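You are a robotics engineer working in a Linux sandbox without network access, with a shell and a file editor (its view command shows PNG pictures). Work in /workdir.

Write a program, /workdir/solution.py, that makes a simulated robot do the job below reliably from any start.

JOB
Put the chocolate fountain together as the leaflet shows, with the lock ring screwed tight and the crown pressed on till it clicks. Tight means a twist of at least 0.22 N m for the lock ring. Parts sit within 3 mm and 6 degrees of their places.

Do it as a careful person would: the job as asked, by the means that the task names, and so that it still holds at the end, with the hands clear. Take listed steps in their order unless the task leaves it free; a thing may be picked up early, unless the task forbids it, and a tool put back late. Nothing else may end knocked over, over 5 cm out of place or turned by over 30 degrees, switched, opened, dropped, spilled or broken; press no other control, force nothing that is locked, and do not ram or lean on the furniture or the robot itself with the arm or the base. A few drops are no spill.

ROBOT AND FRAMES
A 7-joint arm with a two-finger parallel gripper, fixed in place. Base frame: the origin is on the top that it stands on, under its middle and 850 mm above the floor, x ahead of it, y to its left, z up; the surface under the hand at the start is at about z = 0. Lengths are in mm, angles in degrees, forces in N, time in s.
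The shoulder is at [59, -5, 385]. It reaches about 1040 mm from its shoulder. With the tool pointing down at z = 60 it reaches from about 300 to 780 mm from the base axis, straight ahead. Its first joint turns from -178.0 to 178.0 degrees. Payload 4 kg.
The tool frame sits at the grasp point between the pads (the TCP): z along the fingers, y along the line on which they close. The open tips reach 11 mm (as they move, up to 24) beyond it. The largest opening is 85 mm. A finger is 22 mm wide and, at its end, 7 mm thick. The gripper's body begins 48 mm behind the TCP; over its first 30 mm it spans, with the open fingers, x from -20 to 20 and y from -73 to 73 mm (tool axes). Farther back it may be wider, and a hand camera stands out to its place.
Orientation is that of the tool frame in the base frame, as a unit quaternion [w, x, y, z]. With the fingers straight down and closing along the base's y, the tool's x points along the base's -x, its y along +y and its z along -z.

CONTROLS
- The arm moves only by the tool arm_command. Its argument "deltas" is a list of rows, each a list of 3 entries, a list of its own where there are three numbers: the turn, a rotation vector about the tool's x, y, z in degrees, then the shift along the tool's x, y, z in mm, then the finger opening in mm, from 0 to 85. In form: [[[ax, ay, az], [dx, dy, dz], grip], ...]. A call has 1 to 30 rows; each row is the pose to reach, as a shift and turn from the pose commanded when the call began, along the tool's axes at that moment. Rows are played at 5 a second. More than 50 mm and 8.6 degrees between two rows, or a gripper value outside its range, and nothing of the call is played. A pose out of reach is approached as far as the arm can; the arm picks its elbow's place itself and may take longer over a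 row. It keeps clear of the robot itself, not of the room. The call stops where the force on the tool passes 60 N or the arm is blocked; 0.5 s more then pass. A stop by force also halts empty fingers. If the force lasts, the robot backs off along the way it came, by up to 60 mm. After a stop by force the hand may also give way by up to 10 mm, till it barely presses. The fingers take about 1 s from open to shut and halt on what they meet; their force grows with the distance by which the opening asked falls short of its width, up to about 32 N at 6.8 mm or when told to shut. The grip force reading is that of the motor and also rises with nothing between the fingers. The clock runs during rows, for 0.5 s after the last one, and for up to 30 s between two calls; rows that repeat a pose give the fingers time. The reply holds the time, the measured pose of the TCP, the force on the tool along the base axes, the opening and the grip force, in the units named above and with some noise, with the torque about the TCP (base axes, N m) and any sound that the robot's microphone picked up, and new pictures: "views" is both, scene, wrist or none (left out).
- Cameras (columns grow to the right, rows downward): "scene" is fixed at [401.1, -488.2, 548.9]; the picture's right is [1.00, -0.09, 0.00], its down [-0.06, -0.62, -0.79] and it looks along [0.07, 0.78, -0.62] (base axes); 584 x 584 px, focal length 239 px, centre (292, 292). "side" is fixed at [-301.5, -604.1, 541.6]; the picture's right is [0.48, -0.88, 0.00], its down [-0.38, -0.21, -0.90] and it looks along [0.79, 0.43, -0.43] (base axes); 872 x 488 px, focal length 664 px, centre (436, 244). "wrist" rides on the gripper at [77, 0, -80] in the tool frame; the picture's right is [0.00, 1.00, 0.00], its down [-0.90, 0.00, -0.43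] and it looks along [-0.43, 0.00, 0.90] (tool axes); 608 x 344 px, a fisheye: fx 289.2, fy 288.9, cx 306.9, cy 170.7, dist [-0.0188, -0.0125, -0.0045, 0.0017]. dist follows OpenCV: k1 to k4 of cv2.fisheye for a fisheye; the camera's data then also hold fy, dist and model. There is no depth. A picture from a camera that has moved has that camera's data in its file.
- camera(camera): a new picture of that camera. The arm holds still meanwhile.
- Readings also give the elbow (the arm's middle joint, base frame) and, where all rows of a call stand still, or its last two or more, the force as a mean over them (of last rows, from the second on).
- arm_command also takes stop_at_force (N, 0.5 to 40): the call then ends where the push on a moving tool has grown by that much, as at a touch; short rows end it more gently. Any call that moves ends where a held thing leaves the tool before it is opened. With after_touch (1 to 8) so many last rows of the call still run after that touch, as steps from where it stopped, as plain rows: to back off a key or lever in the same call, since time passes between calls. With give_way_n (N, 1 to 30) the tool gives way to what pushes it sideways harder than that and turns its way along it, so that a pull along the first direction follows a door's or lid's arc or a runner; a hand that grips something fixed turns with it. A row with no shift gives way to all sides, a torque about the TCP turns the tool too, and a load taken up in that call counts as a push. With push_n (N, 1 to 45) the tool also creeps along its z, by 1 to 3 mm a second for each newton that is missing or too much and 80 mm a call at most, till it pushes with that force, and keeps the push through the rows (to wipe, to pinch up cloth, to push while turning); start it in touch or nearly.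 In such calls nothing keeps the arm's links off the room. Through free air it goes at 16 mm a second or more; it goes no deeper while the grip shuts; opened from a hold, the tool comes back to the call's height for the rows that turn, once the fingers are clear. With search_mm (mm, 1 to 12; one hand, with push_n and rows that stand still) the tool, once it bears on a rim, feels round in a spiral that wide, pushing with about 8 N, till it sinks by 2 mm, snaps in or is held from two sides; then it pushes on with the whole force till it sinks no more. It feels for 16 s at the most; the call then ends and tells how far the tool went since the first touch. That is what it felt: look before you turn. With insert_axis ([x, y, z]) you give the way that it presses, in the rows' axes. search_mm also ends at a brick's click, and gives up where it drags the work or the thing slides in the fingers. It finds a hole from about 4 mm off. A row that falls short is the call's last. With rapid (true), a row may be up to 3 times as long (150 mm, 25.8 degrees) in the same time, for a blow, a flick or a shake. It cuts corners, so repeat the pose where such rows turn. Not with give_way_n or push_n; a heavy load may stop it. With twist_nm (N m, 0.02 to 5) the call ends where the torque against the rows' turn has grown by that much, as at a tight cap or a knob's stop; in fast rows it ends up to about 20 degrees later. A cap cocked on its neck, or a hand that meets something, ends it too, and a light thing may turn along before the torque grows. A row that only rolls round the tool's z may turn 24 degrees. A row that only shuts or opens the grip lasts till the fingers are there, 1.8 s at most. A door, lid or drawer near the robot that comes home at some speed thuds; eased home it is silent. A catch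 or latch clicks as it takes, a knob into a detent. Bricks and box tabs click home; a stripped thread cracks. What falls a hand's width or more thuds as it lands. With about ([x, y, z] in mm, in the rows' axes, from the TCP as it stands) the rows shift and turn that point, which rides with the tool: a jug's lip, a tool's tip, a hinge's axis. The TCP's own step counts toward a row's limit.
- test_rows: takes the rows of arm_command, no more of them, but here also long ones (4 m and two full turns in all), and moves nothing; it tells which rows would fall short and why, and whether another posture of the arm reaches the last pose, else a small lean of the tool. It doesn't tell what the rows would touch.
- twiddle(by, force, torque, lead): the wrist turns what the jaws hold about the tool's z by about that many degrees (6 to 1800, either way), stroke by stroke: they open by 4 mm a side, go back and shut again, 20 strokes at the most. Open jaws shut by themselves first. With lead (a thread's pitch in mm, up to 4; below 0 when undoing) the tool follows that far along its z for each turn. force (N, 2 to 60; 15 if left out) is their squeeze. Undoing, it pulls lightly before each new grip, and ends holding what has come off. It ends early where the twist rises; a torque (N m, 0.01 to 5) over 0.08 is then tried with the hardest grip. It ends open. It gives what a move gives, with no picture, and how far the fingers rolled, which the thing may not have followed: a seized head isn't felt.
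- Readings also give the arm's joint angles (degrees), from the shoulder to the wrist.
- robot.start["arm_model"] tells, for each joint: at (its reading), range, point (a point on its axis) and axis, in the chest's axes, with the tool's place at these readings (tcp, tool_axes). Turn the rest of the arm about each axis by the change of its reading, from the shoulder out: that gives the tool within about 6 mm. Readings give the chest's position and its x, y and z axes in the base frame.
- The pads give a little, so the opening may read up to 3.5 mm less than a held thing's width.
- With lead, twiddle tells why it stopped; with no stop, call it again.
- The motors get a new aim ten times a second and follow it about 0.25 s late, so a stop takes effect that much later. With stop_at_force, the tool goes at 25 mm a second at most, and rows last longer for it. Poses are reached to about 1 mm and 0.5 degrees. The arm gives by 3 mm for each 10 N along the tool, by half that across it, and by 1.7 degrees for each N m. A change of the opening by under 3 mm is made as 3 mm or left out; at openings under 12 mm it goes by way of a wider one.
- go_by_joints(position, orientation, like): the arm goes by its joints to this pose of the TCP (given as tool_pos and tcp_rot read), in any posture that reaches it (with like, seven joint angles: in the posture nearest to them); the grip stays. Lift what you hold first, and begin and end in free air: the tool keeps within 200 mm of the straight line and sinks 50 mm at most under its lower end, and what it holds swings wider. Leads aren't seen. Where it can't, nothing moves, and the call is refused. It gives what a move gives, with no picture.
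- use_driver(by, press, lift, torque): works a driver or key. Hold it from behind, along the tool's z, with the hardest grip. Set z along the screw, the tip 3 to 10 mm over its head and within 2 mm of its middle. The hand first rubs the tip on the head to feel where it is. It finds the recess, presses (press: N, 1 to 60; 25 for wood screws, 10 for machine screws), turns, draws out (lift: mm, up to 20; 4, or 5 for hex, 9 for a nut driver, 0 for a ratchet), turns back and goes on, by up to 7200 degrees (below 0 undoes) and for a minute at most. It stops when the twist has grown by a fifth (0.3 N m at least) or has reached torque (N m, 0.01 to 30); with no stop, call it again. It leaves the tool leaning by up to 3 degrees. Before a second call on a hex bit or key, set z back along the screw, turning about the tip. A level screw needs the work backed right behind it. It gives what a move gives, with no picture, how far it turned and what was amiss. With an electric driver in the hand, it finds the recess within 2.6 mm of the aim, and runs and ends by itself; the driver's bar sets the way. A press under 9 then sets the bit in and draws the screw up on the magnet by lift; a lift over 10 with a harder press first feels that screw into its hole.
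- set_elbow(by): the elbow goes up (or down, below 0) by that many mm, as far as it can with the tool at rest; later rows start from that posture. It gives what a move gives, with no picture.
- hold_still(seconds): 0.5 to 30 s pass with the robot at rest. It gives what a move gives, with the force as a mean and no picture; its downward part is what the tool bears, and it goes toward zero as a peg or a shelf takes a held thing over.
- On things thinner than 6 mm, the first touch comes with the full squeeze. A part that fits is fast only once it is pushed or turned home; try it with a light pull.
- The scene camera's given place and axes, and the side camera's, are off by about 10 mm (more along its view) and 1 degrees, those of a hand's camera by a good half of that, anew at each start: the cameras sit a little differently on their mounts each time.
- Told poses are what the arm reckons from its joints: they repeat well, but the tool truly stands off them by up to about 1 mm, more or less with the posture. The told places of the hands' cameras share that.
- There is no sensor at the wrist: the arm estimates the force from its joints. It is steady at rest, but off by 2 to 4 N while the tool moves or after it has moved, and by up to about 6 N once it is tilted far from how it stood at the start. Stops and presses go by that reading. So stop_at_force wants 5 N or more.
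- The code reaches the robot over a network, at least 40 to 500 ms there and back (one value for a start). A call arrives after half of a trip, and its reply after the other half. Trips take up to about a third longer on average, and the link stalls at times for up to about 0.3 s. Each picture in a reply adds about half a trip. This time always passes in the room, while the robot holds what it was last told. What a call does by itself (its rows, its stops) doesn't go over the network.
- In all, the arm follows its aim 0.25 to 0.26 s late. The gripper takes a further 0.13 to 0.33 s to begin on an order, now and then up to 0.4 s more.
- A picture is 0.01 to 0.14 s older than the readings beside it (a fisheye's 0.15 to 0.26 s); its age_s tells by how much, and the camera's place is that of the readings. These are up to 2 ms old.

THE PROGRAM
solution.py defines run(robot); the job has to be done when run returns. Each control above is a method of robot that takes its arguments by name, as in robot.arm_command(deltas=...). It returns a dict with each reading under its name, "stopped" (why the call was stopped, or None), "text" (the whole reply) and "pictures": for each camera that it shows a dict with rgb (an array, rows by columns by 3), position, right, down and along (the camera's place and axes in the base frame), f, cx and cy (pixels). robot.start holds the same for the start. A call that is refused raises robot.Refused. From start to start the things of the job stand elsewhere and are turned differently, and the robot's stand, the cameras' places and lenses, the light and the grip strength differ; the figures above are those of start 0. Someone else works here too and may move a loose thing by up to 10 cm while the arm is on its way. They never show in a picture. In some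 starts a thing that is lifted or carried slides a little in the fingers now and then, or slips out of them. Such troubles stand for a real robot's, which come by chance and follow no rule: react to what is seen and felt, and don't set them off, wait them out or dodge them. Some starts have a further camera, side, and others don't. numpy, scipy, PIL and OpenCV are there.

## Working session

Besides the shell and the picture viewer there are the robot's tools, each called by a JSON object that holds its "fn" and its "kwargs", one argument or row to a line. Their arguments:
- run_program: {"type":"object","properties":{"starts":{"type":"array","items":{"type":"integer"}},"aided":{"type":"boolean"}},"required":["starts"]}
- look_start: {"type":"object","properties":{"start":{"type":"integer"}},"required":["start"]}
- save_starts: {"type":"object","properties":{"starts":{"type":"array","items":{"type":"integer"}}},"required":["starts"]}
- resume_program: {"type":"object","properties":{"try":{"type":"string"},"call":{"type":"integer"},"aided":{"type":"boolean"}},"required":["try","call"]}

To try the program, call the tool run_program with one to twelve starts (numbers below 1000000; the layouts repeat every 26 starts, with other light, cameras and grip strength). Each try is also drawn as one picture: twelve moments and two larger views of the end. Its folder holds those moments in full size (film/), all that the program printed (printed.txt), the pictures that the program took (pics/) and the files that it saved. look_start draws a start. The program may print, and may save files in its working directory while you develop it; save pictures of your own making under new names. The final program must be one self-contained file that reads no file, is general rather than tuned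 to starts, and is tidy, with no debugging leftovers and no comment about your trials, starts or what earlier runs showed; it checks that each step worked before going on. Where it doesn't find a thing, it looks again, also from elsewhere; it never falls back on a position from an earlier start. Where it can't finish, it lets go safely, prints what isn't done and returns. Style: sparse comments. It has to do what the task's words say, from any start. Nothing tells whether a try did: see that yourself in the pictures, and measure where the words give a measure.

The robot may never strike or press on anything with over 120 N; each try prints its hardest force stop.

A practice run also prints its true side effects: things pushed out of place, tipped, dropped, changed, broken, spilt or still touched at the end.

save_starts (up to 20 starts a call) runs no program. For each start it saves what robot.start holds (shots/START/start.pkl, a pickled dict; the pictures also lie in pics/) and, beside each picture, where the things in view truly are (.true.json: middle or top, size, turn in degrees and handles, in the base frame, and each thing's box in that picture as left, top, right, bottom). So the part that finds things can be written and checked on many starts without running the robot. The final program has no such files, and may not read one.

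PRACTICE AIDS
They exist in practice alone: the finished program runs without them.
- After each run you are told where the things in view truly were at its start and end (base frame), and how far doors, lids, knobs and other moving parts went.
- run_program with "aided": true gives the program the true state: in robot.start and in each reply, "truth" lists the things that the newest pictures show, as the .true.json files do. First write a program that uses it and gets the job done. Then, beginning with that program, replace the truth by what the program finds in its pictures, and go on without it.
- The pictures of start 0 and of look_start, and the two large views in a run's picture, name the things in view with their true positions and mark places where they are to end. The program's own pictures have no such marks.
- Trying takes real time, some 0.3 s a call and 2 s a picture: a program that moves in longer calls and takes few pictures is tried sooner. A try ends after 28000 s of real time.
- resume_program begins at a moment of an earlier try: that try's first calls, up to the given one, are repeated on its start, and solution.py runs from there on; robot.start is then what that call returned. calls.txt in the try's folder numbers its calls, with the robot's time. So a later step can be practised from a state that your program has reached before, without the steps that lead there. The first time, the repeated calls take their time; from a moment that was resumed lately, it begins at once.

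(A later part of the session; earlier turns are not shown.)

```bash
cd /workdir; ls; ls dev; wc -l dev/p*.py; cat dev/build.sh; cat dev/p0_head.py dev/p1_shapes.py dev/p2_view.py
```

```text
dev
pics
runs
shots
solution.py
start0
base0.py
build.sh
dbg.py
drop.py
drop_collect.py
ed.py
ex1.py
ex10.py
ex12.py
ex2.py
ex3.py
ex4.py
ex5.py
ex6.py
ex7.py
ex8.py
ex9.py
lib.py
mont.py
p0_head.py
p1_shapes.py
p2_view.py
p3_fit.py
p4_find.py
p5_calib.py
p6_room.py
p7_arm.py
p8_job.py
sched.py
topple.py
vis0.py
   65 dev/p0_head.py
  125 dev/p1_shapes.py
   87 dev/p2_view.py
  105 dev/p3_fit.py
  161 dev/p4_find.py
   88 dev/p5_calib.py
  191 dev/p6_room.py
   76 dev/p7_arm.py
  595 dev/p8_job.py
 1493 total
#!/bin/bash
cd /workdir
if [ "$1" = final ]; then cat dev/p[0-9]_*.py > solution.py; else cat dev/p[0-9]_*.py dev/dbg.py $1 > solution.py; fi
python3 -c "import ast;ast.parse(open('/workdir/solution.py').read())"; wc -l solution.py
"""Builds the chocolate fountain: basin, lock ring, auger, column, three tiers, crown.

All parts are solids of revolution. They are found and measured with the hand camera,
by their edges; lengths are in mm and angles in degrees.
"""
import copy
import math
from collections import namedtuple
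from contextlib import suppress
from functools import cached_property, partial
from itertools import product

import cv2
import numpy as np
from scipy.optimize import least_squares
from scipy.spatial.transform import Rotation

UP = np.array([0.0, 0.0, 1.0])
CAMERA_AT = np.array([77.0, 0.0, -80.0])
CAMERA_TILT = 25.5


class Trouble(Exception):
    """A step did not work; it may be tried again."""


def unit(v):
    v = np.asarray(v, float)
    return v / np.linalg.norm(v, axis=-1, keepdims=True)


def turn(vector):
    return cv2.Rodrigues(np.radians(np.asarray(vector, float)))[0]


def turn_of(matrix):
    return Rotation.from_matrix(matrix).as_rotvec(degrees=True)


def level(angle):
    return np.array([math.cos(math.radians(angle)), math.sin(math.radians(angle)), 0.0])


def upright(axis):
    """The shortest turn that takes the vertical to this axis."""
    return turn(level(math.degrees(math.atan2(axis[1], axis[0])) + 90) * lean_of(axis))


def lean_of(axis):
    return math.degrees(math.atan2(math.hypot(*axis[:2]), axis[2]))


def hand_frame(heading, lean=0.0, roll=0.0):
    """Fingers down and leaning toward the heading, on which side the camera is."""
    return turn(UP * heading) @ turn([0, -lean, 0]) @ np.diag([1.0, -1.0, -1.0]) @ turn([roll, 0, 0])


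def tip_length(gap):
    """How far the finger tips reach beyond the TCP at this opening."""
    return 24.2 - 55.0 * (1 - math.sqrt(1 - ((gap / 2 - 5) / 57) ** 2))


def pose_of(reading):
    w, x, y, z = reading["tcp_rot"]
    return np.array(reading["tool_pos"], float), Rotation.from_quat([x, y, z, w]).as_matrix()


# ---------------------------------------------------------------- parts

class Shape:
    """A section as (radius, height) corners, with the rims and walls whose outlines show as edges.

    The part is searched for by its `marks`, with its foot at the heights `stands_at`; fallen, it leans by `lies_at`.
    Within the radius `bowl` it is open from above.
    """
    CELL = 0.25

    def __init__(self, name, section, rims, walls=(), marks=None, stands_at=(1,), lies_at=(), bowl=math.inf):
        self.name, self.section, self.rims, self.walls = name, np.array(section, float), rims, walls
        self.marks, self.stands_at, self.lies_at, self.bowl = marks or rims, stands_at, lies_at, bowl
        self.radius, self.height = self.section.max(0)
        self.tall = self.height > 100
        cells = np.zeros((int(self.height / self.CELL) + 3, int(self.radius / self.CELL) + 3), np.uint8)
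        cv2.fillPoly(cells, [np.round(self.section / self.CELL + [0, 1]).astype(np.int32)], 1)
        self.cells = cv2.erode(cells, np.ones((5, 5), np.uint8))

    def holds(self, radius, height):
        rows, columns = self.cells.shape
        return self.cells[np.clip(height / self.CELL + 1.5, 0, rows - 1).astype(int),
                          np.clip(radius / self.CELL + 0.5, 0, columns - 1).astype(int)] > 0


def tier_shape(name, skirt, collar, bore, shoulder, top):
    dome = [(collar + (skirt - collar) * s, shoulder - (shoulder - 1.5) * s ** 2.4) for s in (1, 0.8, 0.6, 0.3, 0)]
    section = [(skirt, 0), *dome, (collar, top), (bore, top), (bore, top - 14), (skirt - 8, 0)]
    rims = [(skirt, 0.4), (collar, top), (bore, top), (bore + 0.2, top - 13.8), (collar, shoulder), (skirt - 2.8, 0)]
    return Shape(name, section, rims, [(collar, shoulder, collar, top)], rims[:4], lies_at=(180,))


BASE = Shape("base", [(0, 0), (73, 0), (68.4, 60), (66.3, 67), (63, 70), (20.8, 70), (20.8, 90), (20, 95),
                      (17.5, 95), (17.5, 78), (0, 78)],
             [(63, 70.4), (20.8, 70.4), (20.1, 94.6), (17.5, 94.8)],
             [(72.7, 0, 68.2, 60), (20.8, 70, 20.8, 92)], stands_at=(0,))
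BASIN = Shape("basin", [(21.3, 0), (80, 0), (86.5, 6), (91, 36), (88, 36), (83.5, 7), (78, 3), (21.3, 3)],
              [(91, 36), (88.1, 36), (21.4, 3)], stands_at=(0,), bowl=82)
RING = Shape("lock ring", [(21.3, 0), (29, 0), (29, 14), (21.3, 14)],
             [(29, 14), (21.3, 14), (29.3, 0.8), (21.3, 0.8)], [(29.6, 0, 29.6, 14)], [(29, 14), (21.3, 14)],
             lies_at=(90,))
AUGER = Shape("auger", [(0, 0), (12, 0), (12, 30), (12, 60), (12, 90), (12, 122), (5.2, 122), (5.2, 140), (0, 140)],
              [(5.2, 140), (11.7, 0.5)], [(11.7, 0, 11.7, 20), (12.4, 22, 12.4, 120), (5.3, 123, 5.3, 140)],
              [(5.2, 140), (5.2, 140), (12, 120), (12, 82), (12, 0)], stands_at=(0, 8), lies_at=(90,))
COLUMN = Shape("column", [(13, 0), (16, 0), (16, 17), (25, 17), (25, 49.5), (22, 49.5), (22, 82.5), (19, 82.5),
                          (19, 113), (16, 113), (16, 144), (13, 144)],
               [(15.85, 144), (12.8, 144), (12.8, 0), (25, 17), (25, 49.5), (21.8, 82.6), (18.7, 113)],
               [(16, 0, 16, 17), (25, 17, 25, 49), (22, 50, 22, 82), (19, 83, 19, 113), (16, 113, 16, 144)],
               [(15.85, 144), (12.8, 144), (12.8, 144), (25, 17), (22, 82)], stands_at=(0, 8), lies_at=(95,))
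LARGE = tier_shape("large tier", 62, 25.85, 22.2, 21.2, 32)
MEDIUM = tier_shape("medium tier", 50, 22.8, 19.2, 18.1, 29)
SMALL = tier_shape("small tier", 38, 19.85, 16.2, 16.5, 27)
CROWN = Shape("crown", [(17, 0), (20, 0), (20, 12), (24, 20), (20.8, 20), (13.4, 12.6), (17, 11)],
              [(24, 20), (20.8, 20), (13.4, 12.6), (20.3, 0), (17, 0)], [(20.2, 0, 20.2, 12), (20.2, 12, 24, 20)],
              [(24, 20), (20.8, 20), (13.4, 12.6)], lies_at=(80, 180))


class Solid:
    """A part where it stands."""

    def __init__(self, shape, foot, axis=UP):
        self.shape, self.foot, self.axis = shape, np.array(foot, float), unit(axis)
        self.axes = upright(self.axis)
        self.middle = self.at(shape.height / 2)

    def at(self, height):
        return self.foot + self.axis * height

    def world(self, points):
        return points @ self.axes.T + self.foot

    def local(self, points):
        return (points - self.foot) @ self.axes

    def moved(self, shift, tilt=(0, 0)):
        """Shifted, and tilted about its top."""
        axis = turn(self.axes @ [*tilt, 0]) @ self.axis
        return Solid(self.shape, self.at(self.shape.height) + shift - axis * self.shape.height, axis)

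    @cached_property
    def skin(self):
        """Points on the corners of its section, all round."""
        return self.world(np.array([level(angle) * r + UP * z for angle in range(0, 360, 20) for r, z in self.shape.section]))

    @property
    def bottom(self):
        return self.skin[:, 2].min()

    @cached_property
    def posts(self):
        """Upright tubes that cover it, as x, y, inner and outer radius, and top."""
        bowl, slope = self.shape.bowl, math.hypot(*self.axis[:2])
        return [(*self.at(z)[:2], bowl if r > bowl else -r, r, self.at(z)[2] + r * slope) for r, z in self.shape.section]

    def overlaps(self, other):
        x, y, z = self.local(other.skin).T
        return self.shape.holds(np.hypot(x, y), z).mean() > 0.15

    def hides(self, points, eye):
        start, way = self.local(points), unit(eye - points) @ self.axes
        size = math.hypot(self.shape.radius, self.shape.height / 2)
        nearest = ((UP * self.shape.height / 2 - start) * way).sum(1)
        steps = np.maximum(nearest - size, 1.2)[:, None] + np.arange(0, 2 * size, 1.2)
        x, y, z = (start[:, k, None] + way[:, k, None] * steps for k in range(3))
        return self.shape.holds(np.hypot(x, y), z).any(1)

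    def outline(self, eye, spacing):
        """Points on the rims and wall outlines, in the part's axes, and the directions of these lines."""
        eye = self.local(eye)
        points, ways = [], []
        for radius, height in self.shape.rims:
            angle = np.linspace(0, 2 * np.pi, max(16, min(120, int(2 * np.pi * radius / spacing))), endpoint=False)
            points.append(np.column_stack([radius * np.cos(angle), radius * np.sin(angle), 0 * angle + height]))
            ways.append(np.column_stack([-np.sin(angle), np.cos(angle), 0 * angle]))
        for r0, z0, r1, z1 in self.shape.walls:
            slope = (r1 - r0) / (z1 - z0)
            facing = (r0 + slope * (eye[2] - z0)) / max(np.hypot(*eye[:2]), 1e-6)
            for side in (-1, 1) if abs(facing) < 0.8 else ():
                out = level(math.degrees(math.atan2(eye[1], eye[0]) + side * math.acos(facing)))
                rise = np.arange(1.5, z1 - z0 - 1, spacing)[:, None]
                points.append(out * (r0 + slope * rise) + UP * (z0 + rise))
                ways.append(np.tile(out * slope + UP, (len(rise), 1)))
        return np.vstack(points), np.vstack(ways)


# ---------------------------------------------------------------- pictures

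def corners(xs, ys, zs):
    return np.array([[x, y, z] for x in xs for y in ys for z in zs], float)


def finger_blocks(gap):
    """Convex pieces of both fingers, as points in the tool frame."""
    g, tip = gap / 2, tip_length(gap)
    pad = corners((-11, 11), (g, g + 7.5), (tip - 38, tip))
    back = np.vstack([corners((-11, 11), (g + 3, g + 9), (tip - 16,)),
                      corners((-14, 14), (g + 1, g + 21), (tip - 42, tip - 52))])
    link = np.vstack([corners((-20, 20), (g + 3, g + 21), (tip - 39, tip - 50)),
                      corners((-20, 20), (8, 0.35 * g + 58), (-78,)),
                      corners((-20, 20), (0.6 * g + 48,), (tip - 54,))])
    return [piece * [1, side, 1] for piece in (pad, back, link) for side in (1, -1)]


class View:
    """A picture of the hand camera; `error` is the shift and turn of that camera on its mount."""

    def __init__(self, reading, error):
        picture = reading["pictures"]["wrist"]
        self.rgb = picture["rgb"]
        self.colour = cv2.GaussianBlur(self.rgb.astype(np.float32), (0, 0), 0.7)
        self.shade = np.log(self.colour.mean(-1) + 30)
        self.focal = np.array([picture["f"], picture["fy"]])
        self.centre = np.array([picture["cx"], picture["cy"]])
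        self.dist = picture["dist"]
        u, _, vt = np.linalg.svd(np.array([picture["right"], picture["down"], picture["along"]]).T)
        self.told = np.array(picture["position"], float), u @ vt
        self.tool = pose_of(reading)
        self.gap = reading["finger_gap"]
        self.mount(error)
        self.free = self.uncovered()

    def mount(self, error):
        place, axes = self.told
        self.place, self.axes = place + axes @ error[:3], axes @ turn(error[3:])

    def stretch(self, angle):
        square, k = angle * angle, self.dist
        return 1 + square * (k[0] + square * (k[1] + square * (k[2] + square * k[3])))

    def project(self, points):
        local = (points - self.place) @ self.axes
        off = np.hypot(local[..., 0], local[..., 1]) + 1e-9
        angle = np.minimum(np.arctan2(off, local[..., 2]), 1.5)
        return local[..., :2] * (angle * self.stretch(angle) / off)[..., None] * self.focal + self.centre

    def rays(self, pixels):
        flat = (pixels - self.centre) / self.focal
        size = np.linalg.norm(flat, axis=-1, keepdims=True) + 1e-9
        angle = size
        for _ in range(5):
            angle = size / self.stretch(angle)
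        return np.concatenate([flat * np.sin(angle) / size, np.cos(angle)], -1) @ self.axes.T

    def uncovered(self):
        free = np.zeros(self.rgb.shape[:2], np.uint8)
        cv2.circle(free, tuple(int(v) for v in self.centre), int(0.99 * self.focal[0]), 1, -1)
        free[[0, -1]] = 0
        place, axes = self.tool
        for block in finger_blocks(self.gap):
            between = np.concatenate([block[:, None] * s + block[None] * (1 - s) for s in (0.25, 0.5)])
            pixels = self.project(between.reshape(-1, 3) @ axes.T + place)
            cv2.fillConvexPoly(free, cv2.convexHull(np.round(pixels).astype(np.int32)), 0)
        return cv2.erode(free, np.ones((5, 5), np.uint8))

    def sample(self, image, pixels, method=cv2.INTER_LINEAR):
        grid = pixels.reshape(-1, pixels.shape[-2], 2).astype(np.float32)
        values = cv2.remap(image, grid[..., 0], grid[..., 1], method)
        return values.reshape(pixels.shape[:-1] + image.shape[2:])

    def shows(self, pixels):
        return self.sample(self.free, pixels, cv2.INTER_NEAREST) > 0

    @cached_property
    def features(self):
        grey = cv2.cvtColor(self.rgb, cv2.COLOR_RGB2GRAY)
        finder = cv2.SIFT_create(1500, contrastThreshold=0.02, enable_precise_upscale=True)
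        spots, looks = finder.detectAndCompute(grey, cv2.erode(self.free, np.ones((7, 7), np.uint8)))
        if not spots:
            return np.zeros((0, 2)), np.zeros((0, 128))
        return np.array([spot.pt for spot in spots]), unit(np.sqrt(looks + 1e-6))
```

```bash
cd /workdir; cat dev/p3_fit.py dev/p4_find.py dev/p5_calib.py
```

```text
# ---------------------------------------------------------------- fitting outlines to edges

def seen_outline(view, solid, others):
    """The outline's points that the camera can see, in the part's axes, and the normals to it in the picture."""
    spacing = 3.0 * np.linalg.norm(solid.at(solid.shape.height) - view.place) / view.focal[0]
    points, ways = solid.outline(view.place, spacing)
    pixels = view.project(solid.world(points))
    along = view.project(solid.world(points + 0.1 * ways)) - pixels
    keep = view.shows(pixels)
    for body in (solid, *others):
        keep[keep] = ~body.hides(solid.world(points[keep]), view.place)
    keep = np.flatnonzero(keep)
    keep = keep[np.unique(pixels[keep] // 2.2, axis=0, return_index=True)[1]]
    return points[keep], unit(along[keep, ::-1] * [1, -1])


def edges_across(view, pixels, normals, reach):
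    """Offsets of the edges along each normal and their strengths, from 0 to 1."""
    offsets = np.arange(-reach - 1, reach + 1.1, 0.5)
    line = pixels[:, None] + offsets[:, None] * normals[:, None]
    aside = (normals[:, ::-1] * [1.3, -1.3])[:, None]
    colour = sum(view.sample(view.colour, line + k * aside) for k in (-1, 0, 1)) / 3
    slope = np.linalg.norm(colour[:, 2:] - colour[:, :-2], axis=-1)
    before, here, after = slope[:, :-2], slope[:, 1:-1], slope[:, 2:]
    peak = (here > before) & (here >= after) & view.shows(line[:, 2:-2])
    faint = 3.0 + 0.06 * colour[:, 2:-2].mean(-1)
    shift = 0.25 * (after - before) / np.maximum(2 * here - before - after, 1e-6)
    return offsets[2:-2] + peak * shift, peak * here ** 2 / (here ** 2 + faint ** 2)


def closeness(offsets, strengths, expected, width):
    return strengths * np.exp(-0.5 * ((offsets - expected[:, None]) / width) ** 2)


def best_shift(offsets, strengths, slopes, span):
    """The values of the first two unknowns, within the span, that bring most of the outline onto edges."""
    reach = np.abs(offsets).max()
    grid = np.arange(-reach, reach + 0.5, 0.5)
    table = np.stack([closeness(offsets, strengths, np.full(len(offsets), at), 1.0).max(1) for at in grid], 1)
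    steps = np.linspace(-span, span, 2 * int(reach) + 1)
    shifts = np.array([(x, y) for x in steps for y in steps if math.hypot(x, y) <= span])
    columns = np.clip(np.round((shifts @ slopes[:, :2].T + reach) * 2), 0, len(grid) - 1).astype(int)
    return shifts[table[np.arange(len(table)), columns].sum(1).argmax()]


def align(arrange, spread, others=(), span=0.0):
    """Finds the unknowns for which the (view, solid) pairs of arrange(unknowns) lie on edges.

    Returns them with the share of the outline that has found an edge, and the outline's length in points.
    """
    spread = np.array(spread, float)
    guess = np.zeros(len(spread))
    support, count = 0.0, 0
    for widths in ((2.0, 1.4, 1.0), (1.4, 1.0, 0.8), (0.8, 0.7, 0.6)):
        pairs = arrange(guess)
        outlines = [seen_outline(view, solid, [*others, *(s for v, s in pairs if v is view and s is not solid)])
                    for view, solid in pairs]
        normals = np.vstack([normal for _, normal in outlines])
        count = len(normals)
        if count < 15:
            return guess, 0.0, count

        def drawn(unknowns):
            return [view.project(solid.world(points)) for (view, solid), (points, _) in zip(arrange(unknowns), outlines)]

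        nudged = [np.vstack(drawn(guess + nudge)) for nudge in np.eye(len(guess)) * 0.05]
        pixels = drawn(guess)
        slopes = np.stack([((moved - np.vstack(pixels)) * normals).sum(1) / 0.05 for moved in nudged], 1)
        reach = max(5, math.ceil(span * np.hypot(*slopes[:, :2].T).max()) + 2)
        found = [edges_across(view, at, normal, reach)
                 for (view, _), at, (_, normal) in zip(pairs, pixels, outlines) if len(at)]
        offsets, strengths = (np.vstack(part) for part in zip(*found))
        step = np.zeros(len(guess))
        if span:
            step[:2], span = best_shift(offsets, strengths, slopes, span), 0.0
        for width in np.repeat(widths, 3):
            near = closeness(offsets, strengths, slopes @ step, width)
            best = np.arange(count), near.argmax(1)
            weighted = slopes.T * near[best] * 0.3
            step = np.linalg.solve(weighted @ slopes + np.diag(spread ** -2), weighted @ offsets[best] - guess / spread ** 2)
        support = closeness(offsets, strengths, slopes @ step, 0.9).max(1).mean()
        guess = guess + step
    return guess, support, count


Fit = namedtuple("Fit", "solid support count")


def fit(views, solid, span=4.0, rise=1.0, tilt=0.001, others=()):
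    """Fits a part to the views; it may lie `span` aside, about `rise` higher or lower and `tilt` askew."""
    def arrange(values):
        return [(view, solid.moved(values[:3], values[3:])) for view in views]

    values, support, count = align(arrange, [span, span, rise, tilt, tilt], others, span)
    return Fit(solid.moved(values[:3], values[3:]), support, count)


def fit_together(view, solids, span, others=()):
    """The shift that brings parts which stand on one another onto their edges, with support and count."""
    def arrange(shift):
        return [(view, solid.moved(shift)) for solid in solids]

    return align(arrange, [span, span, 1.0], others, span)


# ---------------------------------------------------------------- finding parts

TABLE = (-50, -420), (1030, 420)


class Finder:
    """Looks over a stretch of the table for outlines that the views agree on."""
    CELL, BORDER = 1.5, 72

    def __init__(self, views, low, high):
        self.views, self.fields = views, {}
        self.low = np.subtract(low, self.BORDER)
        self.size = (np.ceil((np.add(high, self.BORDER) - self.low) / self.CELL / 8) * 8).astype(int)

    def field(self, height):
        """Edge directions on a level plane, as complex numbers at twice their angle, averaged over the views."""
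        if height not in self.fields:
            xs, ys = (self.low[k] + (np.arange(self.size[k] // 8) * 8 + 3.5) * self.CELL for k in (0, 1))
            plane = np.stack(np.broadcast_arrays(xs[None], ys[:, None], float(height)), -1)
            total, weights = 0.0, 0.6
            for view in self.views:
                pixels = cv2.resize(view.project(plane).astype(np.float32), tuple(self.size))
                weight = cv2.resize(((plane - view.place) ** 2).sum(-1).astype(np.float32), tuple(self.size))
                weight = np.minimum(2.5e5 / weight, 1.5) ** 2 * view.shows(pixels)
                flat = view.sample(view.shade, pixels)
                slope = cv2.Scharr(flat, -1, 1, 0) + 1j * cv2.Scharr(flat, -1, 0, 1)
                total = total + weight * slope ** 2 / (np.abs(slope) ** 2 + 0.6)
                weights = weights + weight
            self.fields[height] = total / weights
        return self.fields[height]

    def circles(self, radius, height):
        span = int(radius / self.CELL) + 3
        spoke = np.arange(-span, span + 1)[None] + 1j * np.arange(-span, span + 1)[:, None]
        band = np.exp(-((np.abs(spoke) - radius / self.CELL) / 0.8) ** 2)
        ring = (band / band.sum() * np.exp(2j * np.angle(spoke))).astype(np.complex64)
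        field = self.field(2 * round(height / 2))
        return cv2.filter2D(field.real, -1, ring.real) + cv2.filter2D(field.imag, -1, ring.imag)

    def peaks(self, score, part, count):
        edge = int(self.BORDER / self.CELL)
        rows, columns = np.add(np.nonzero((score == cv2.dilate(score, np.ones((13, 13))))[edge:-edge, edge:-edge]), edge)
        best = np.argsort(-score[rows, columns])[:count]
        return [(score[row, column], part.moved([*(self.low + np.array([column, row]) * self.CELL), 0]))
                for row, column in zip(rows[best], columns[best])]

    def guesses(self, shape, count):
        found = []
        for foot in shape.stands_at:
            score = np.mean([self.circles(r, foot + z) for r, z in shape.marks], 0)
            found += self.peaks(score, Solid(shape, UP * foot), count)
        return sorted(found, key=lambda guess: -guess[0])

    def matches(self, part):
        """The best places on the level for a part that lies like this one, by its outline from above."""
        eye = part.foot + UP * 2000
        points, ways = part.outline(eye, 5)
        points, ways = part.world(points), ways @ part.axes.T
        seen = ~part.hides(points, eye) & (np.abs(ways[:, 2]) < 0.8)
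        score = np.zeros(self.size[::-1], np.float32)
        for (x, y, z), way in zip(points[seen], ways[seen]):
            field = np.roll(self.field(4 * round(z / 4)), (-round(y / self.CELL), -round(x / self.CELL)), (0, 1))
            score -= (field * np.complex64(np.exp(-2j * math.atan2(way[1], way[0])))).real
        return self.peaks(score / max(seen.sum(), 40), part, 3)

    def fallen(self, shape, leans, apart, floor):
        """Guesses for a part that rests on the floor at these leans, with headings that far apart."""
        found = []
        for lean in leans:
            for heading in np.linspace(0, 360, 1 + int(360 * math.sin(math.radians(lean)) / apart), endpoint=False):
                axis = turn(level(heading) * lean) @ UP
                part = Solid(shape, -axis * shape.height / 2, axis)
                found += self.matches(part.moved(UP * (floor - part.bottom)))
        return found


def facing(views, part):
    """The views that hold the part's top, nearest first."""
    top = part.world(corners((-8, 8), (-8, 8), (part.shape.height,)))
    return sorted((view for view in views if view.shows(view.project(top)).any()),
                  key=lambda view: np.linalg.norm(view.place - part.foot))


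def confirm(views, guess):
    """Fits a guess to the two views that show it best."""
    def worth(view):
        found = fit([view], guess, 4)
        return -found.support * min(1, found.count / 25)

    best = sorted(facing(views, guess)[:4], key=worth)[:2]
    return fit(best, guess, 4) if best else Fit(guess, 0.0, 0)


def identify(views, shapes):
    """Those of the shapes that the views show clearly, standing on the table."""
    def free(part):
        return all(np.linalg.norm((part.foot - other.foot)[:2]) > part.shape.radius + other.shape.radius - 10
                   for other in parts.values())

    finder, parts, rated = Finder(views, *TABLE), {}, []
    for shape in shapes:
        for score, guess in [option for option in finder.guesses(shape, 20) if option[0] > 0.2][:8]:
            found = confirm(views, guess)
            rated.append((score + found.support, found.solid))
    for rating, part in sorted(rated, key=lambda option: -option[0]):
        if rating > 0.76 and part.shape not in parts and free(part):
            parts[part.shape] = part
    return parts


def evidence(found):
    """How far a fit stands out from what stray edges would give."""
    return (found.support - 0.3) * math.sqrt(found.count)


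def without(view, parts, whole):
    """The view with these parts blanked out, or only their outlines."""
    rest = copy.copy(view)
    rest.free = view.free.copy()
    for part in parts:
        if not whole:
            points, _ = seen_outline(view, part, [other for other in parts if other is not part])
            for pixel in view.project(part.world(points)).round().astype(int).tolist():
                cv2.circle(rest.free, pixel, 2, 0, -1)
        elif ((part.skin - view.place) @ view.axes[:, 2]).min() > 20:
            cv2.fillConvexPoly(rest.free, cv2.convexHull(view.project(part.skin).round().astype(np.int32)), 0)
    return rest


def try_guesses(views, guesses, known, count, slack):
    """Fits the best guesses that differ from one another and don't lie inside known parts."""
    tried, fits = [], []
    for _, guess in sorted(guesses, key=lambda option: -option[0]):
        repeated = any(np.linalg.norm(guess.middle - old.middle) < 8 and guess.axis @ old.axis > 0.98 for old in tried)
        seen = facing(views, guess)[:6] if len(tried) < count and not repeated else ()
        if seen and not any(part.overlaps(guess) for part in known):
            tried.append(guess)
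            fits.append(fit(seen, guess, 4, slack + 0.3, 1.2 * slack + 0.01, known))
    return fits


def on_table(views, shape, known, area, askew):
    """Fits of a part that stands or lies on the table or, if askew, leans on something there."""
    views = [without(view, known, True) for view in views]
    finder = Finder(views, *area)
    fits = try_guesses(views, finder.guesses(shape, 6), known, 8, 1)
    fits += try_guesses(views, finder.fallen(shape, shape.lies_at, 5, 1), known, 60, 2)
    if askew:
        fits += try_guesses(views, finder.fallen(shape, range(10, 180, 10), 10, 1), known, 30, 4)
    return fits


def on_fountain(views, shape, known, base, heights):
    """Fits of a part that hangs on the fountain's axis at about these heights, or lies in the basin."""
    views = [without(view, known, False) for view in views]
    finder = Finder(views, base.foot[:2] - 100, base.foot[:2] + 100)
    askew = [guess for floor in (72, 82, 92) for guess in finder.fallen(shape, range(0, 181, 10), 10, floor)]
    return (try_guesses(views, [(1, Solid(shape, base.at(height))) for height in heights], known, 20, 3)
            + try_guesses(views, askew, known, 40, 5))


# ---------------------------------------------------------------- the camera on its mount

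def match(a, b, slack):
    """Pixels in two views that look alike and lie on rays which meet within `slack` pixels."""
    (pixels_a, looks_a), (pixels_b, looks_b) = a.features, b.features
    if min(len(pixels_a), len(pixels_b)) < 8:
        return np.zeros((0, 2)), np.zeros((0, 2))
    unlike = np.sqrt(np.maximum(2 - 2 * looks_a @ looks_b.T, 0))
    rays_a, rays_b, line = a.rays(pixels_a), b.rays(pixels_b), unit(b.place - a.place)
    apart = np.abs(unit(np.cross(line, rays_a)) @ rays_b.T) * a.focal[0]
    unlike[(apart > slack) | ((rays_a @ line)[:, None] < rays_b @ line)] = 0.75
    best = unlike.argmin(1)
    first, second = np.partition(unlike, 1, axis=1)[:, :2].T
    good = (first < 0.75 * second) & (unlike.argmin(0)[best] == np.arange(len(best)))
    return pixels_a[good], pixels_b[best[good]]


def pairs_of(views, slack):
    near = [(a, b) for i, a in enumerate(views) for b in views[:i] if 25 < np.linalg.norm(a.place - b.place) < 480]
    return [pair for pair in ((a, b, *match(a, b, slack)) for a, b in near) if len(pair[2]) >= 5]


def ray_misses(a, b, pixels_a, pixels_b):
    rays_a, rays_b, line = a.rays(pixels_a), b.rays(pixels_b), unit(b.place - a.place)
    spread = np.sqrt(2 - (rays_a @ line) ** 2 - (rays_b @ line) ** 2)
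    return np.cross(rays_a, rays_b) @ line / spread * a.focal[0]


def calibrate_on_texture(views):
    """The sideways shift and the turn of the camera on its mount that make the views agree."""
    spread = np.array([4, 4, 0.01, 1, 1, 1])
    values = np.zeros(6)
    for slack, scale in ((14, 1.5), (4, 0.5)):
        pairs = pairs_of(views, slack)

        def misses(guess):
            for view in views:
                view.mount(guess * spread)
            return np.concatenate([ray_misses(*pair) for pair in pairs] + [0.2 * guess])

        values = least_squares(misses, values, loss="cauchy", f_scale=scale).x
        misses(values)
    return values * spread


def calibrate_on_parts(views, parts, error):
    """Betters that shift and turn with parts of known shape that stand on the table."""
    def mount(guess):
        for view in views:
            view.mount(guess)

    mount(error)
    groups = [(part, [view for view in facing(views, part)[:7] if fit([view], part, 12, 0.01).support > 0.42])
              for part in parts]
    groups = [(part, seen) for part, seen in groups if len(seen) > 1]

    def at_depth(depth):
        mount(error + [0, 0, depth, 0, 0, 0])
        fits = [fit(seen, part, 8, 0.01) for part, seen in groups]
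        return sum(found.support for found in fits), depth, [found.solid for found in fits]

    _, depth, solids = max(map(at_depth, (0, -4, 4, -8, 8, -13, 13)), key=lambda option: option[0])
    error = error + [0, 0, depth, 0, 0, 0]

    def arrange(values):
        mount(error + values[:6])
        return [(view, solid.moved(shift))
                for solid, (_, seen), shift in zip(solids, groups, values[6:].reshape(-1, 3)) for view in seen]

    spread = [3, 3, 3, 0.3, 0.3, 0.3] + [s for solid in solids for s in (3, 3, 0.7 if solid.foot[2] > 0.5 else 0.2)]
    error = error + (align(arrange, spread)[0][:6] if groups else 0)
    mount(error)
    return error


def standing_points(views):
    """Points above the table that several views agree on."""
    points = [np.zeros((0, 3))]
    for a, b, pixels_a, pixels_b in pairs_of(views, 2):
        rays_a, rays_b, line = a.rays(pixels_a), b.rays(pixels_b), b.place - a.place
        cosine = (rays_a * rays_b).sum(1)
        depth = (rays_a @ line - cosine * (rays_b @ line)) / np.maximum(1 - cosine ** 2, 1e-6)
        points.append((a.place + rays_a * depth[:, None])[(cosine < 0.985) & (depth > 100)])
    points = np.vstack(points)
    points = points[(points[:, 2] > 12) & (points[:, 2] < 340)]
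    return points[(np.linalg.norm(points[:, None] - points, axis=-1) < 30).sum(1) >= 4]
```

```bash
cd /workdir; cat dev/p6_room.py dev/p7_arm.py
```

```text
# ---------------------------------------------------------------- reach and clearance

SHOULDER = np.array([60.0, 0.0, 384.8])
UPPER_ARM, FOREARM, HAND = 420.8, 314.3, 309.5
LEAFLET_WIDTH = 425
BACKWARD = -7.5  # an upper arm that leans back farther meets the robot's own stand
JOINT_LOW = np.array([-170, -122, -170, 12, -172, -115, -172])
JOINT_HIGH = np.array([170, 122, 170, 143, 172, 115, 172])
HAND_BALLS = np.array([(0, 0, -112, 45), (0, 0, -150, 48), (0, 0, -200, 48), (0, 0, -255, 50), (0, 0, -309, 55),
                       (80, 15, -92, 26), (80, -15, -92, 26), (60, 30, -145, 24), (60, -30, -145, 24),
                       (-47, 0, -95, 26)], float)


def swivel(about_z, about_y):
    return turn([0, 0, about_z]) @ turn([0, about_y, 0])


def forward(joints):
    """The tool's place and axes, and the elbow."""
    upper = swivel(joints[0], joints[1])
    fore = upper @ swivel(-joints[2], joints[3])
    axes = fore @ swivel(-joints[4], joints[5]) @ turn([0, 0, 180 - joints[6]])
    elbow = SHOULDER + upper[:, 2] * UPPER_ARM
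    return elbow + fore[:, 2] * FOREARM + axes[:, 2] * HAND, axes, elbow


def solve(place, axes, swing, bend):
    """Joint angles for a pose, with this swing of the elbow and this sign of the wrist's bend; None out of reach."""
    wrist = place - axes[:, 2] * HAND - SHOULDER
    cosine = (wrist @ wrist - UPPER_ARM ** 2 - FOREARM ** 2) / (2 * UPPER_ARM * FOREARM)
    if abs(cosine) > 1:
        return None
    fold = math.degrees(math.acos(cosine))
    lower = swivel(-swing, fold)
    x, y, z = UP * UPPER_ARM + lower[:, 2] * FOREARM
    out = wrist[:2] @ wrist[:2] - y * y
    if out < 0:
        return None
    first = math.degrees(math.atan2(wrist[1], wrist[0]) - math.atan2(y, out ** 0.5))
    second = math.degrees(math.atan2(out ** 0.5, wrist[2]) - math.atan2(x, z))
    rest = (swivel(first, second) @ lower).T @ axes
    last = np.degrees([-math.atan2(bend * rest[1, 2], bend * rest[0, 2]), bend * math.acos(np.clip(rest[2, 2], -1, 1)),
                       -math.atan2(-bend * rest[2, 1], bend * rest[2, 0])])
    return (np.array([first, second, swing, fold, *last]) + 180) % 360 - 180


def play(joints):
    """How far the joints are from their limits."""
    return -1.0 if joints is None else min((joints - JOINT_LOW).min(), (JOINT_HIGH - joints).min())


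def body_of(gap, held=None):
    """Balls, as rows of centre and radius in the tool frame, that stand for the hand and what it holds."""
    points = [(block[:, None] + block).reshape(-1, 3) / 2 for block in finger_blocks(gap)]
    points = np.unique(np.vstack(points + ([held.skin] if held else [])).round(), axis=0)
    return np.vstack([np.column_stack([points, np.zeros(len(points))]), HAND_BALLS])


def block(*faces):
    """A convex obstacle, from faces given as (outward normal, point)."""
    normals = unit([normal for normal, _ in faces])
    return normals, (normals * [point for _, point in faces]).sum(1)


def box(low, high):
    return block(*[(-way, low) for way in np.eye(3)], *[(way, high) for way in np.eye(3)])


def leaflet_blocks(points):
    """The leaflet, a printed sheet that leans back, and the wall with its shelf behind it."""
    pick = np.random.default_rng(0)
    sheet = points[:0]
    for _ in range(300 if len(points) > 20 else 0):
        a, b, c = points[pick.choice(len(points), 3, replace=False)]
        normal = unit(np.cross(b - a, c - a) + 1e-9)
        on_it = points[np.abs((points - a) @ normal) < 5]
        if 0.2 < abs(normal[2]) < 0.8 and len(on_it) > len(sheet):
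            sheet = on_it
    if len(sheet) < 20:
        return None
    middle = sheet.mean(0)
    normal = np.linalg.svd(sheet - middle, full_matrices=False)[2][2]
    normal *= np.sign(normal[2])
    across = unit(np.cross(UP, normal))
    rising = np.cross(normal, across)
    along = (sheet - middle) @ across
    seen = max((along[(along >= first) & (along < first + LEAFLET_WIDTH - 25)] for first in along), key=len)
    unseen = min(45, LEAFLET_WIDTH - np.ptp(seen))
    ends = [middle + across * (seen.min() - unseen), middle + across * (seen.max() + unseen)]
    tops = [end + rising * (270 - end[2]) / rising[2] for end in ends]
    back = np.array([0, -np.sign(normal[1]), 0])
    wall = max(tops, key=lambda top: top @ back) + back * 10
    return [block((normal, middle), (-across, ends[0]), (across, ends[1]), (UP, tops[0])),
            block((-back, wall), (UP, UP * 320))]


class Room:
    """What the hand has to keep clear of. Until it has been seen, that is all below the hand's starting level."""

    def __init__(self, start):
        self.parts = {}
        self.blocks = [block((UP, UP * 320))]
        cameras = [picture["position"] for name, picture in start["pictures"].items() if name != "wrist"]
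        self.fixed = [box(np.subtract(place, 20), np.add(place, 20)) for place in cameras]
        self.fixed += [box((-110, -125, 0), (120, 205, 100)), box((-110, 130, 0), (-50, 190, 900))]
        self.posts = [(*SHOULDER[:2], -55, 55, 440)]

    def furnish(self, points):
        for part in self.parts.values():
            points = points[np.linalg.norm((points - part.foot)[:, :2], axis=1) > part.shape.radius + 10]
        self.blocks = leaflet_blocks(points) or [box(point - 25, point + 25) for point in points[::3]]
        # The auger's holder is at one end of the parts; tall things of other use stand beyond it.
        holder = self.parts[AUGER].foot
        outward = np.array([np.sign(holder[0] - self.parts[BASE].foot[0]), 0, 0])
        self.blocks.append(block((-outward, holder + outward * 58), (UP, UP * 145)))
        self.blocks.append(box(holder * [1, 1, 0] - [32, 125, 0], holder * [1, 1, 0] + [32, 125, 30]))

    def clearance(self, joints, body, skip=()):
        if joints[1] < BACKWARD:
            return -1.0
        place, axes, elbow = forward(joints)
        wrist = place - axes[:, 2] * HAND
        centres = np.vstack([body[:, :3] @ axes.T + place, np.linspace(wrist, elbow, 5)])
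        radii = np.concatenate([body[:, 3], np.full(5, 52)])
        posts = np.array(self.posts + [post for part in self.parts.values() if part.shape not in skip
                                       for post in part.posts])
        distance = np.linalg.norm(centres[:, None, :2] - posts[:, :2], axis=-1)
        aside, above = np.maximum(posts[:, 2] - distance, distance - posts[:, 3]), centres[:, 2:] - posts[:, 4]
        gaps = [(np.hypot(aside.clip(0), above.clip(0)) + np.maximum(aside, above).clip(None, 0)).min(1)]
        gaps += [(centres @ normals.T - offsets).max(1) for normals, offsets in self.blocks + self.fixed]
        gaps.append(np.where(radii > 0, centres[:, 2], 10 * (centres[:, 2] - 1.5)))
        return (np.min(gaps, 0) - radii).min()

    def posture(self, place, axes, rises, body, skip=(), near=None):
        """The best joint angles for a pose, and what they cost, if the hand can also go up from it by `rises`."""
        best = math.inf, None
        for swing in (0, 20, -20, 40, -40, 65, -65):
            for bend in (1, -1):
                joints = solve(place, axes, swing, bend)
                if play(joints) < 0:
                    continue
                way = [joints] + [solve(place + UP * rise, axes, swing, bend) for rise in rises]
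                ease = min(map(play, way))
                if ease >= 0 and np.ptp(way, axis=0).max() < 70:
                    stretched = max(0, 22 - min(abs(q[5]) for q in way))
                    cost = max(0, 20 - ease) ** 2 / 10 + stretched ** 2 / 5 + abs(swing) / 8 + (bend < 0) * 3
                    cost += (joints[4] ** 2 + joints[6] ** 2) / 5000
                    cost += 0 if near is None else np.abs(joints - near).max() / 15
                    best = min(best, (cost, way), key=lambda option: option[0])
            if best[0] < abs(swing) / 8:
                break
        if best[1] is None:
            return best
        cost, way = best
        room = min(self.clearance(way[0], body, skip), self.clearance(way[-1], body, skip) - 12)
        return (cost + max(0, 25 - room) ** 2 / 8, way[0]) if room > 2 else (math.inf, None)

    def route(self, start, goal, body, skip=(), lowest=0.0, highest=480.0, arches=(0, 12, 25, 40)):
        """Joint angles along the lowest clear way that goes up, across and down."""
        ends = [(joints, *forward(joints)[:2]) for joints in (start, goal)]
        heights = np.arange(max(lowest, min(place[2] for _, place, _ in ends)), highest, 20)
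        lifts = [[straight(joints, place + UP * max(0, height - place[2]), axes) for joints, place, axes in ends]
                 for height in heights]
        for margin, arch in product((20, 8), (None, *arches)):
            for rise, fall in lifts:
                if arch is None:
                    way = straight(rise[-1], *forward(fall[-1])[:2], fall[-1][2])
                    if np.abs(way[-1] - fall[-1]).max() > 1:
                        continue
                else:
                    way = np.linspace(rise[-1], fall[-1], 9 + int(np.abs(fall[-1] - rise[-1]).max() / 4))
                    way[:, 1] -= arch * np.sin(np.linspace(0, np.pi, len(way)))
                if all(self.clearance(joints, body, skip) > margin for joints in way):
                    return [rise, way, fall[::-1]]
        return None


def straight(joints, to_place, to_axes, swing=None):
    """Joint angles along a straight move from this posture, as far as the arm can follow it."""
    place, axes, _ = forward(joints)
    shift, spin, sway = to_place - place, turn_of(to_axes @ axes.T), 0 if swing is None else swing - joints[2]
    count = 1 + int(max(np.linalg.norm(shift) / 20, np.linalg.norm(spin) / 5, abs(sway) / 5))
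    way = [joints]
    for share in np.arange(1, count + 1) / count:
        step = solve(place + shift * share, turn(spin * share) @ axes, joints[2] + sway * share, np.sign(joints[5]))
        if step is None or play(step) < min(0, play(joints)) - 0.1 or np.abs(step - way[-1]).max() > 22:
            break
        way.append(step)
    return np.array(way)


# ---------------------------------------------------------------- the arm

class Arm:
    """`place` and `axes` are the tool's pose as read; `aim` is the commanded pose, from which rows count."""

    def __init__(self, robot):
        self.robot, self.grip, self.clicked = robot, 85.0, False
        self.note(robot.start)

    def note(self, reading, aim=None, trust=0.35):
        self.reading, self.gap = reading, reading["finger_gap"]
        self.clicked |= "snap" in reading.get("text", "")
        self.place, self.axes = pose_of(reading)
        place, axes = aim or (self.place, self.axes)
        shift, spin = self.place - place, turn_of(axes.T @ self.axes)
        if reading.get("stopped") or np.linalg.norm(shift) > 1.5 or np.linalg.norm(spin) > 0.7:
            trust = 1.0
        self.aim = place + shift * trust, axes @ turn(spin * trust)
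        return reading

    @property
    def joints(self):
        told = np.array(self.reading["joint angles"])
        options = [solve(self.place, self.axes, told[2], bend) for bend in (1, -1)]
        return min((q for q in options if q is not None), key=lambda q: np.abs(q - told).max(), default=told)

    def stay(self, rows=2, **options):
        return self.note(self.robot.arm_command(deltas=[[[0, 0, 0], [0, 0, 0], self.grip]] * rows, **options), self.aim, 0)

        if abs(opening - self.grip) > 0.5:
            self.grip = float(np.clip(opening, 0, 85))
            self.stay(1)

    def move(self, place, axes=None, step=25.0, spin_step=6.0, **options):
        """Goes straight to a pose; False if it was stopped."""
        axes = self.aim[1] if axes is None else axes
        while True:
            start, facing = self.aim
            shift, spin = facing.T @ (place - start), turn_of(facing.T @ axes)
            count = 1 + int(max(np.linalg.norm(shift) / step, np.linalg.norm(spin) / spin_step))
            shares = np.arange(1, min(count, 30) + 1) / count
            rows = [[(spin * share).tolist(), (shift * share).tolist(), self.grip] for share in shares]
            end = start + facing @ shift * shares[-1], facing @ turn(spin * shares[-1])
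            if self.note(self.robot.arm_command(deltas=rows, **options), end)["stopped"]:
                return False
            if count <= 30 or np.linalg.norm(self.place - end[0]) > 6:
                return np.linalg.norm(place - self.place) < 6

    def shift(self, by, **options):
        return self.move(self.aim[0] + by, **options)

    def hop(self, joints):
        place, axes, _ = forward(joints)
        x, y, z, w = Rotation.from_matrix(axes).as_quat().tolist()
        try:
            reading = self.robot.go_by_joints(position=place.tolist(), orientation=[w, x, y, z], like=joints.tolist())
            stopped = self.note(reading, (place, axes))["stopped"]
        except self.robot.Refused:
            stopped = not self.move(place, axes)
        if stopped:
            raise Trouble("the arm was stopped on its way")

    def follow(self, way):
        """Follows joint angles in as few hops as keep close to them."""
        while len(way) > 1:
            tips = np.array([forward(joints)[0] for joints in way])
            last = next(k for k in range(len(way) - 1, 0, -1) if k == 1 or (
                np.abs(way[k] - way[0]).max() < 60
                and np.linalg.norm([forward(q)[0] for q in np.linspace(way[0], way[k], k + 1)] - tips[:k + 1],
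                                   axis=1).max() < 7))
            if np.abs(way[last] - way[0]).max() > 0.3:
                self.hop(way[last])
            way = way[last:]
```

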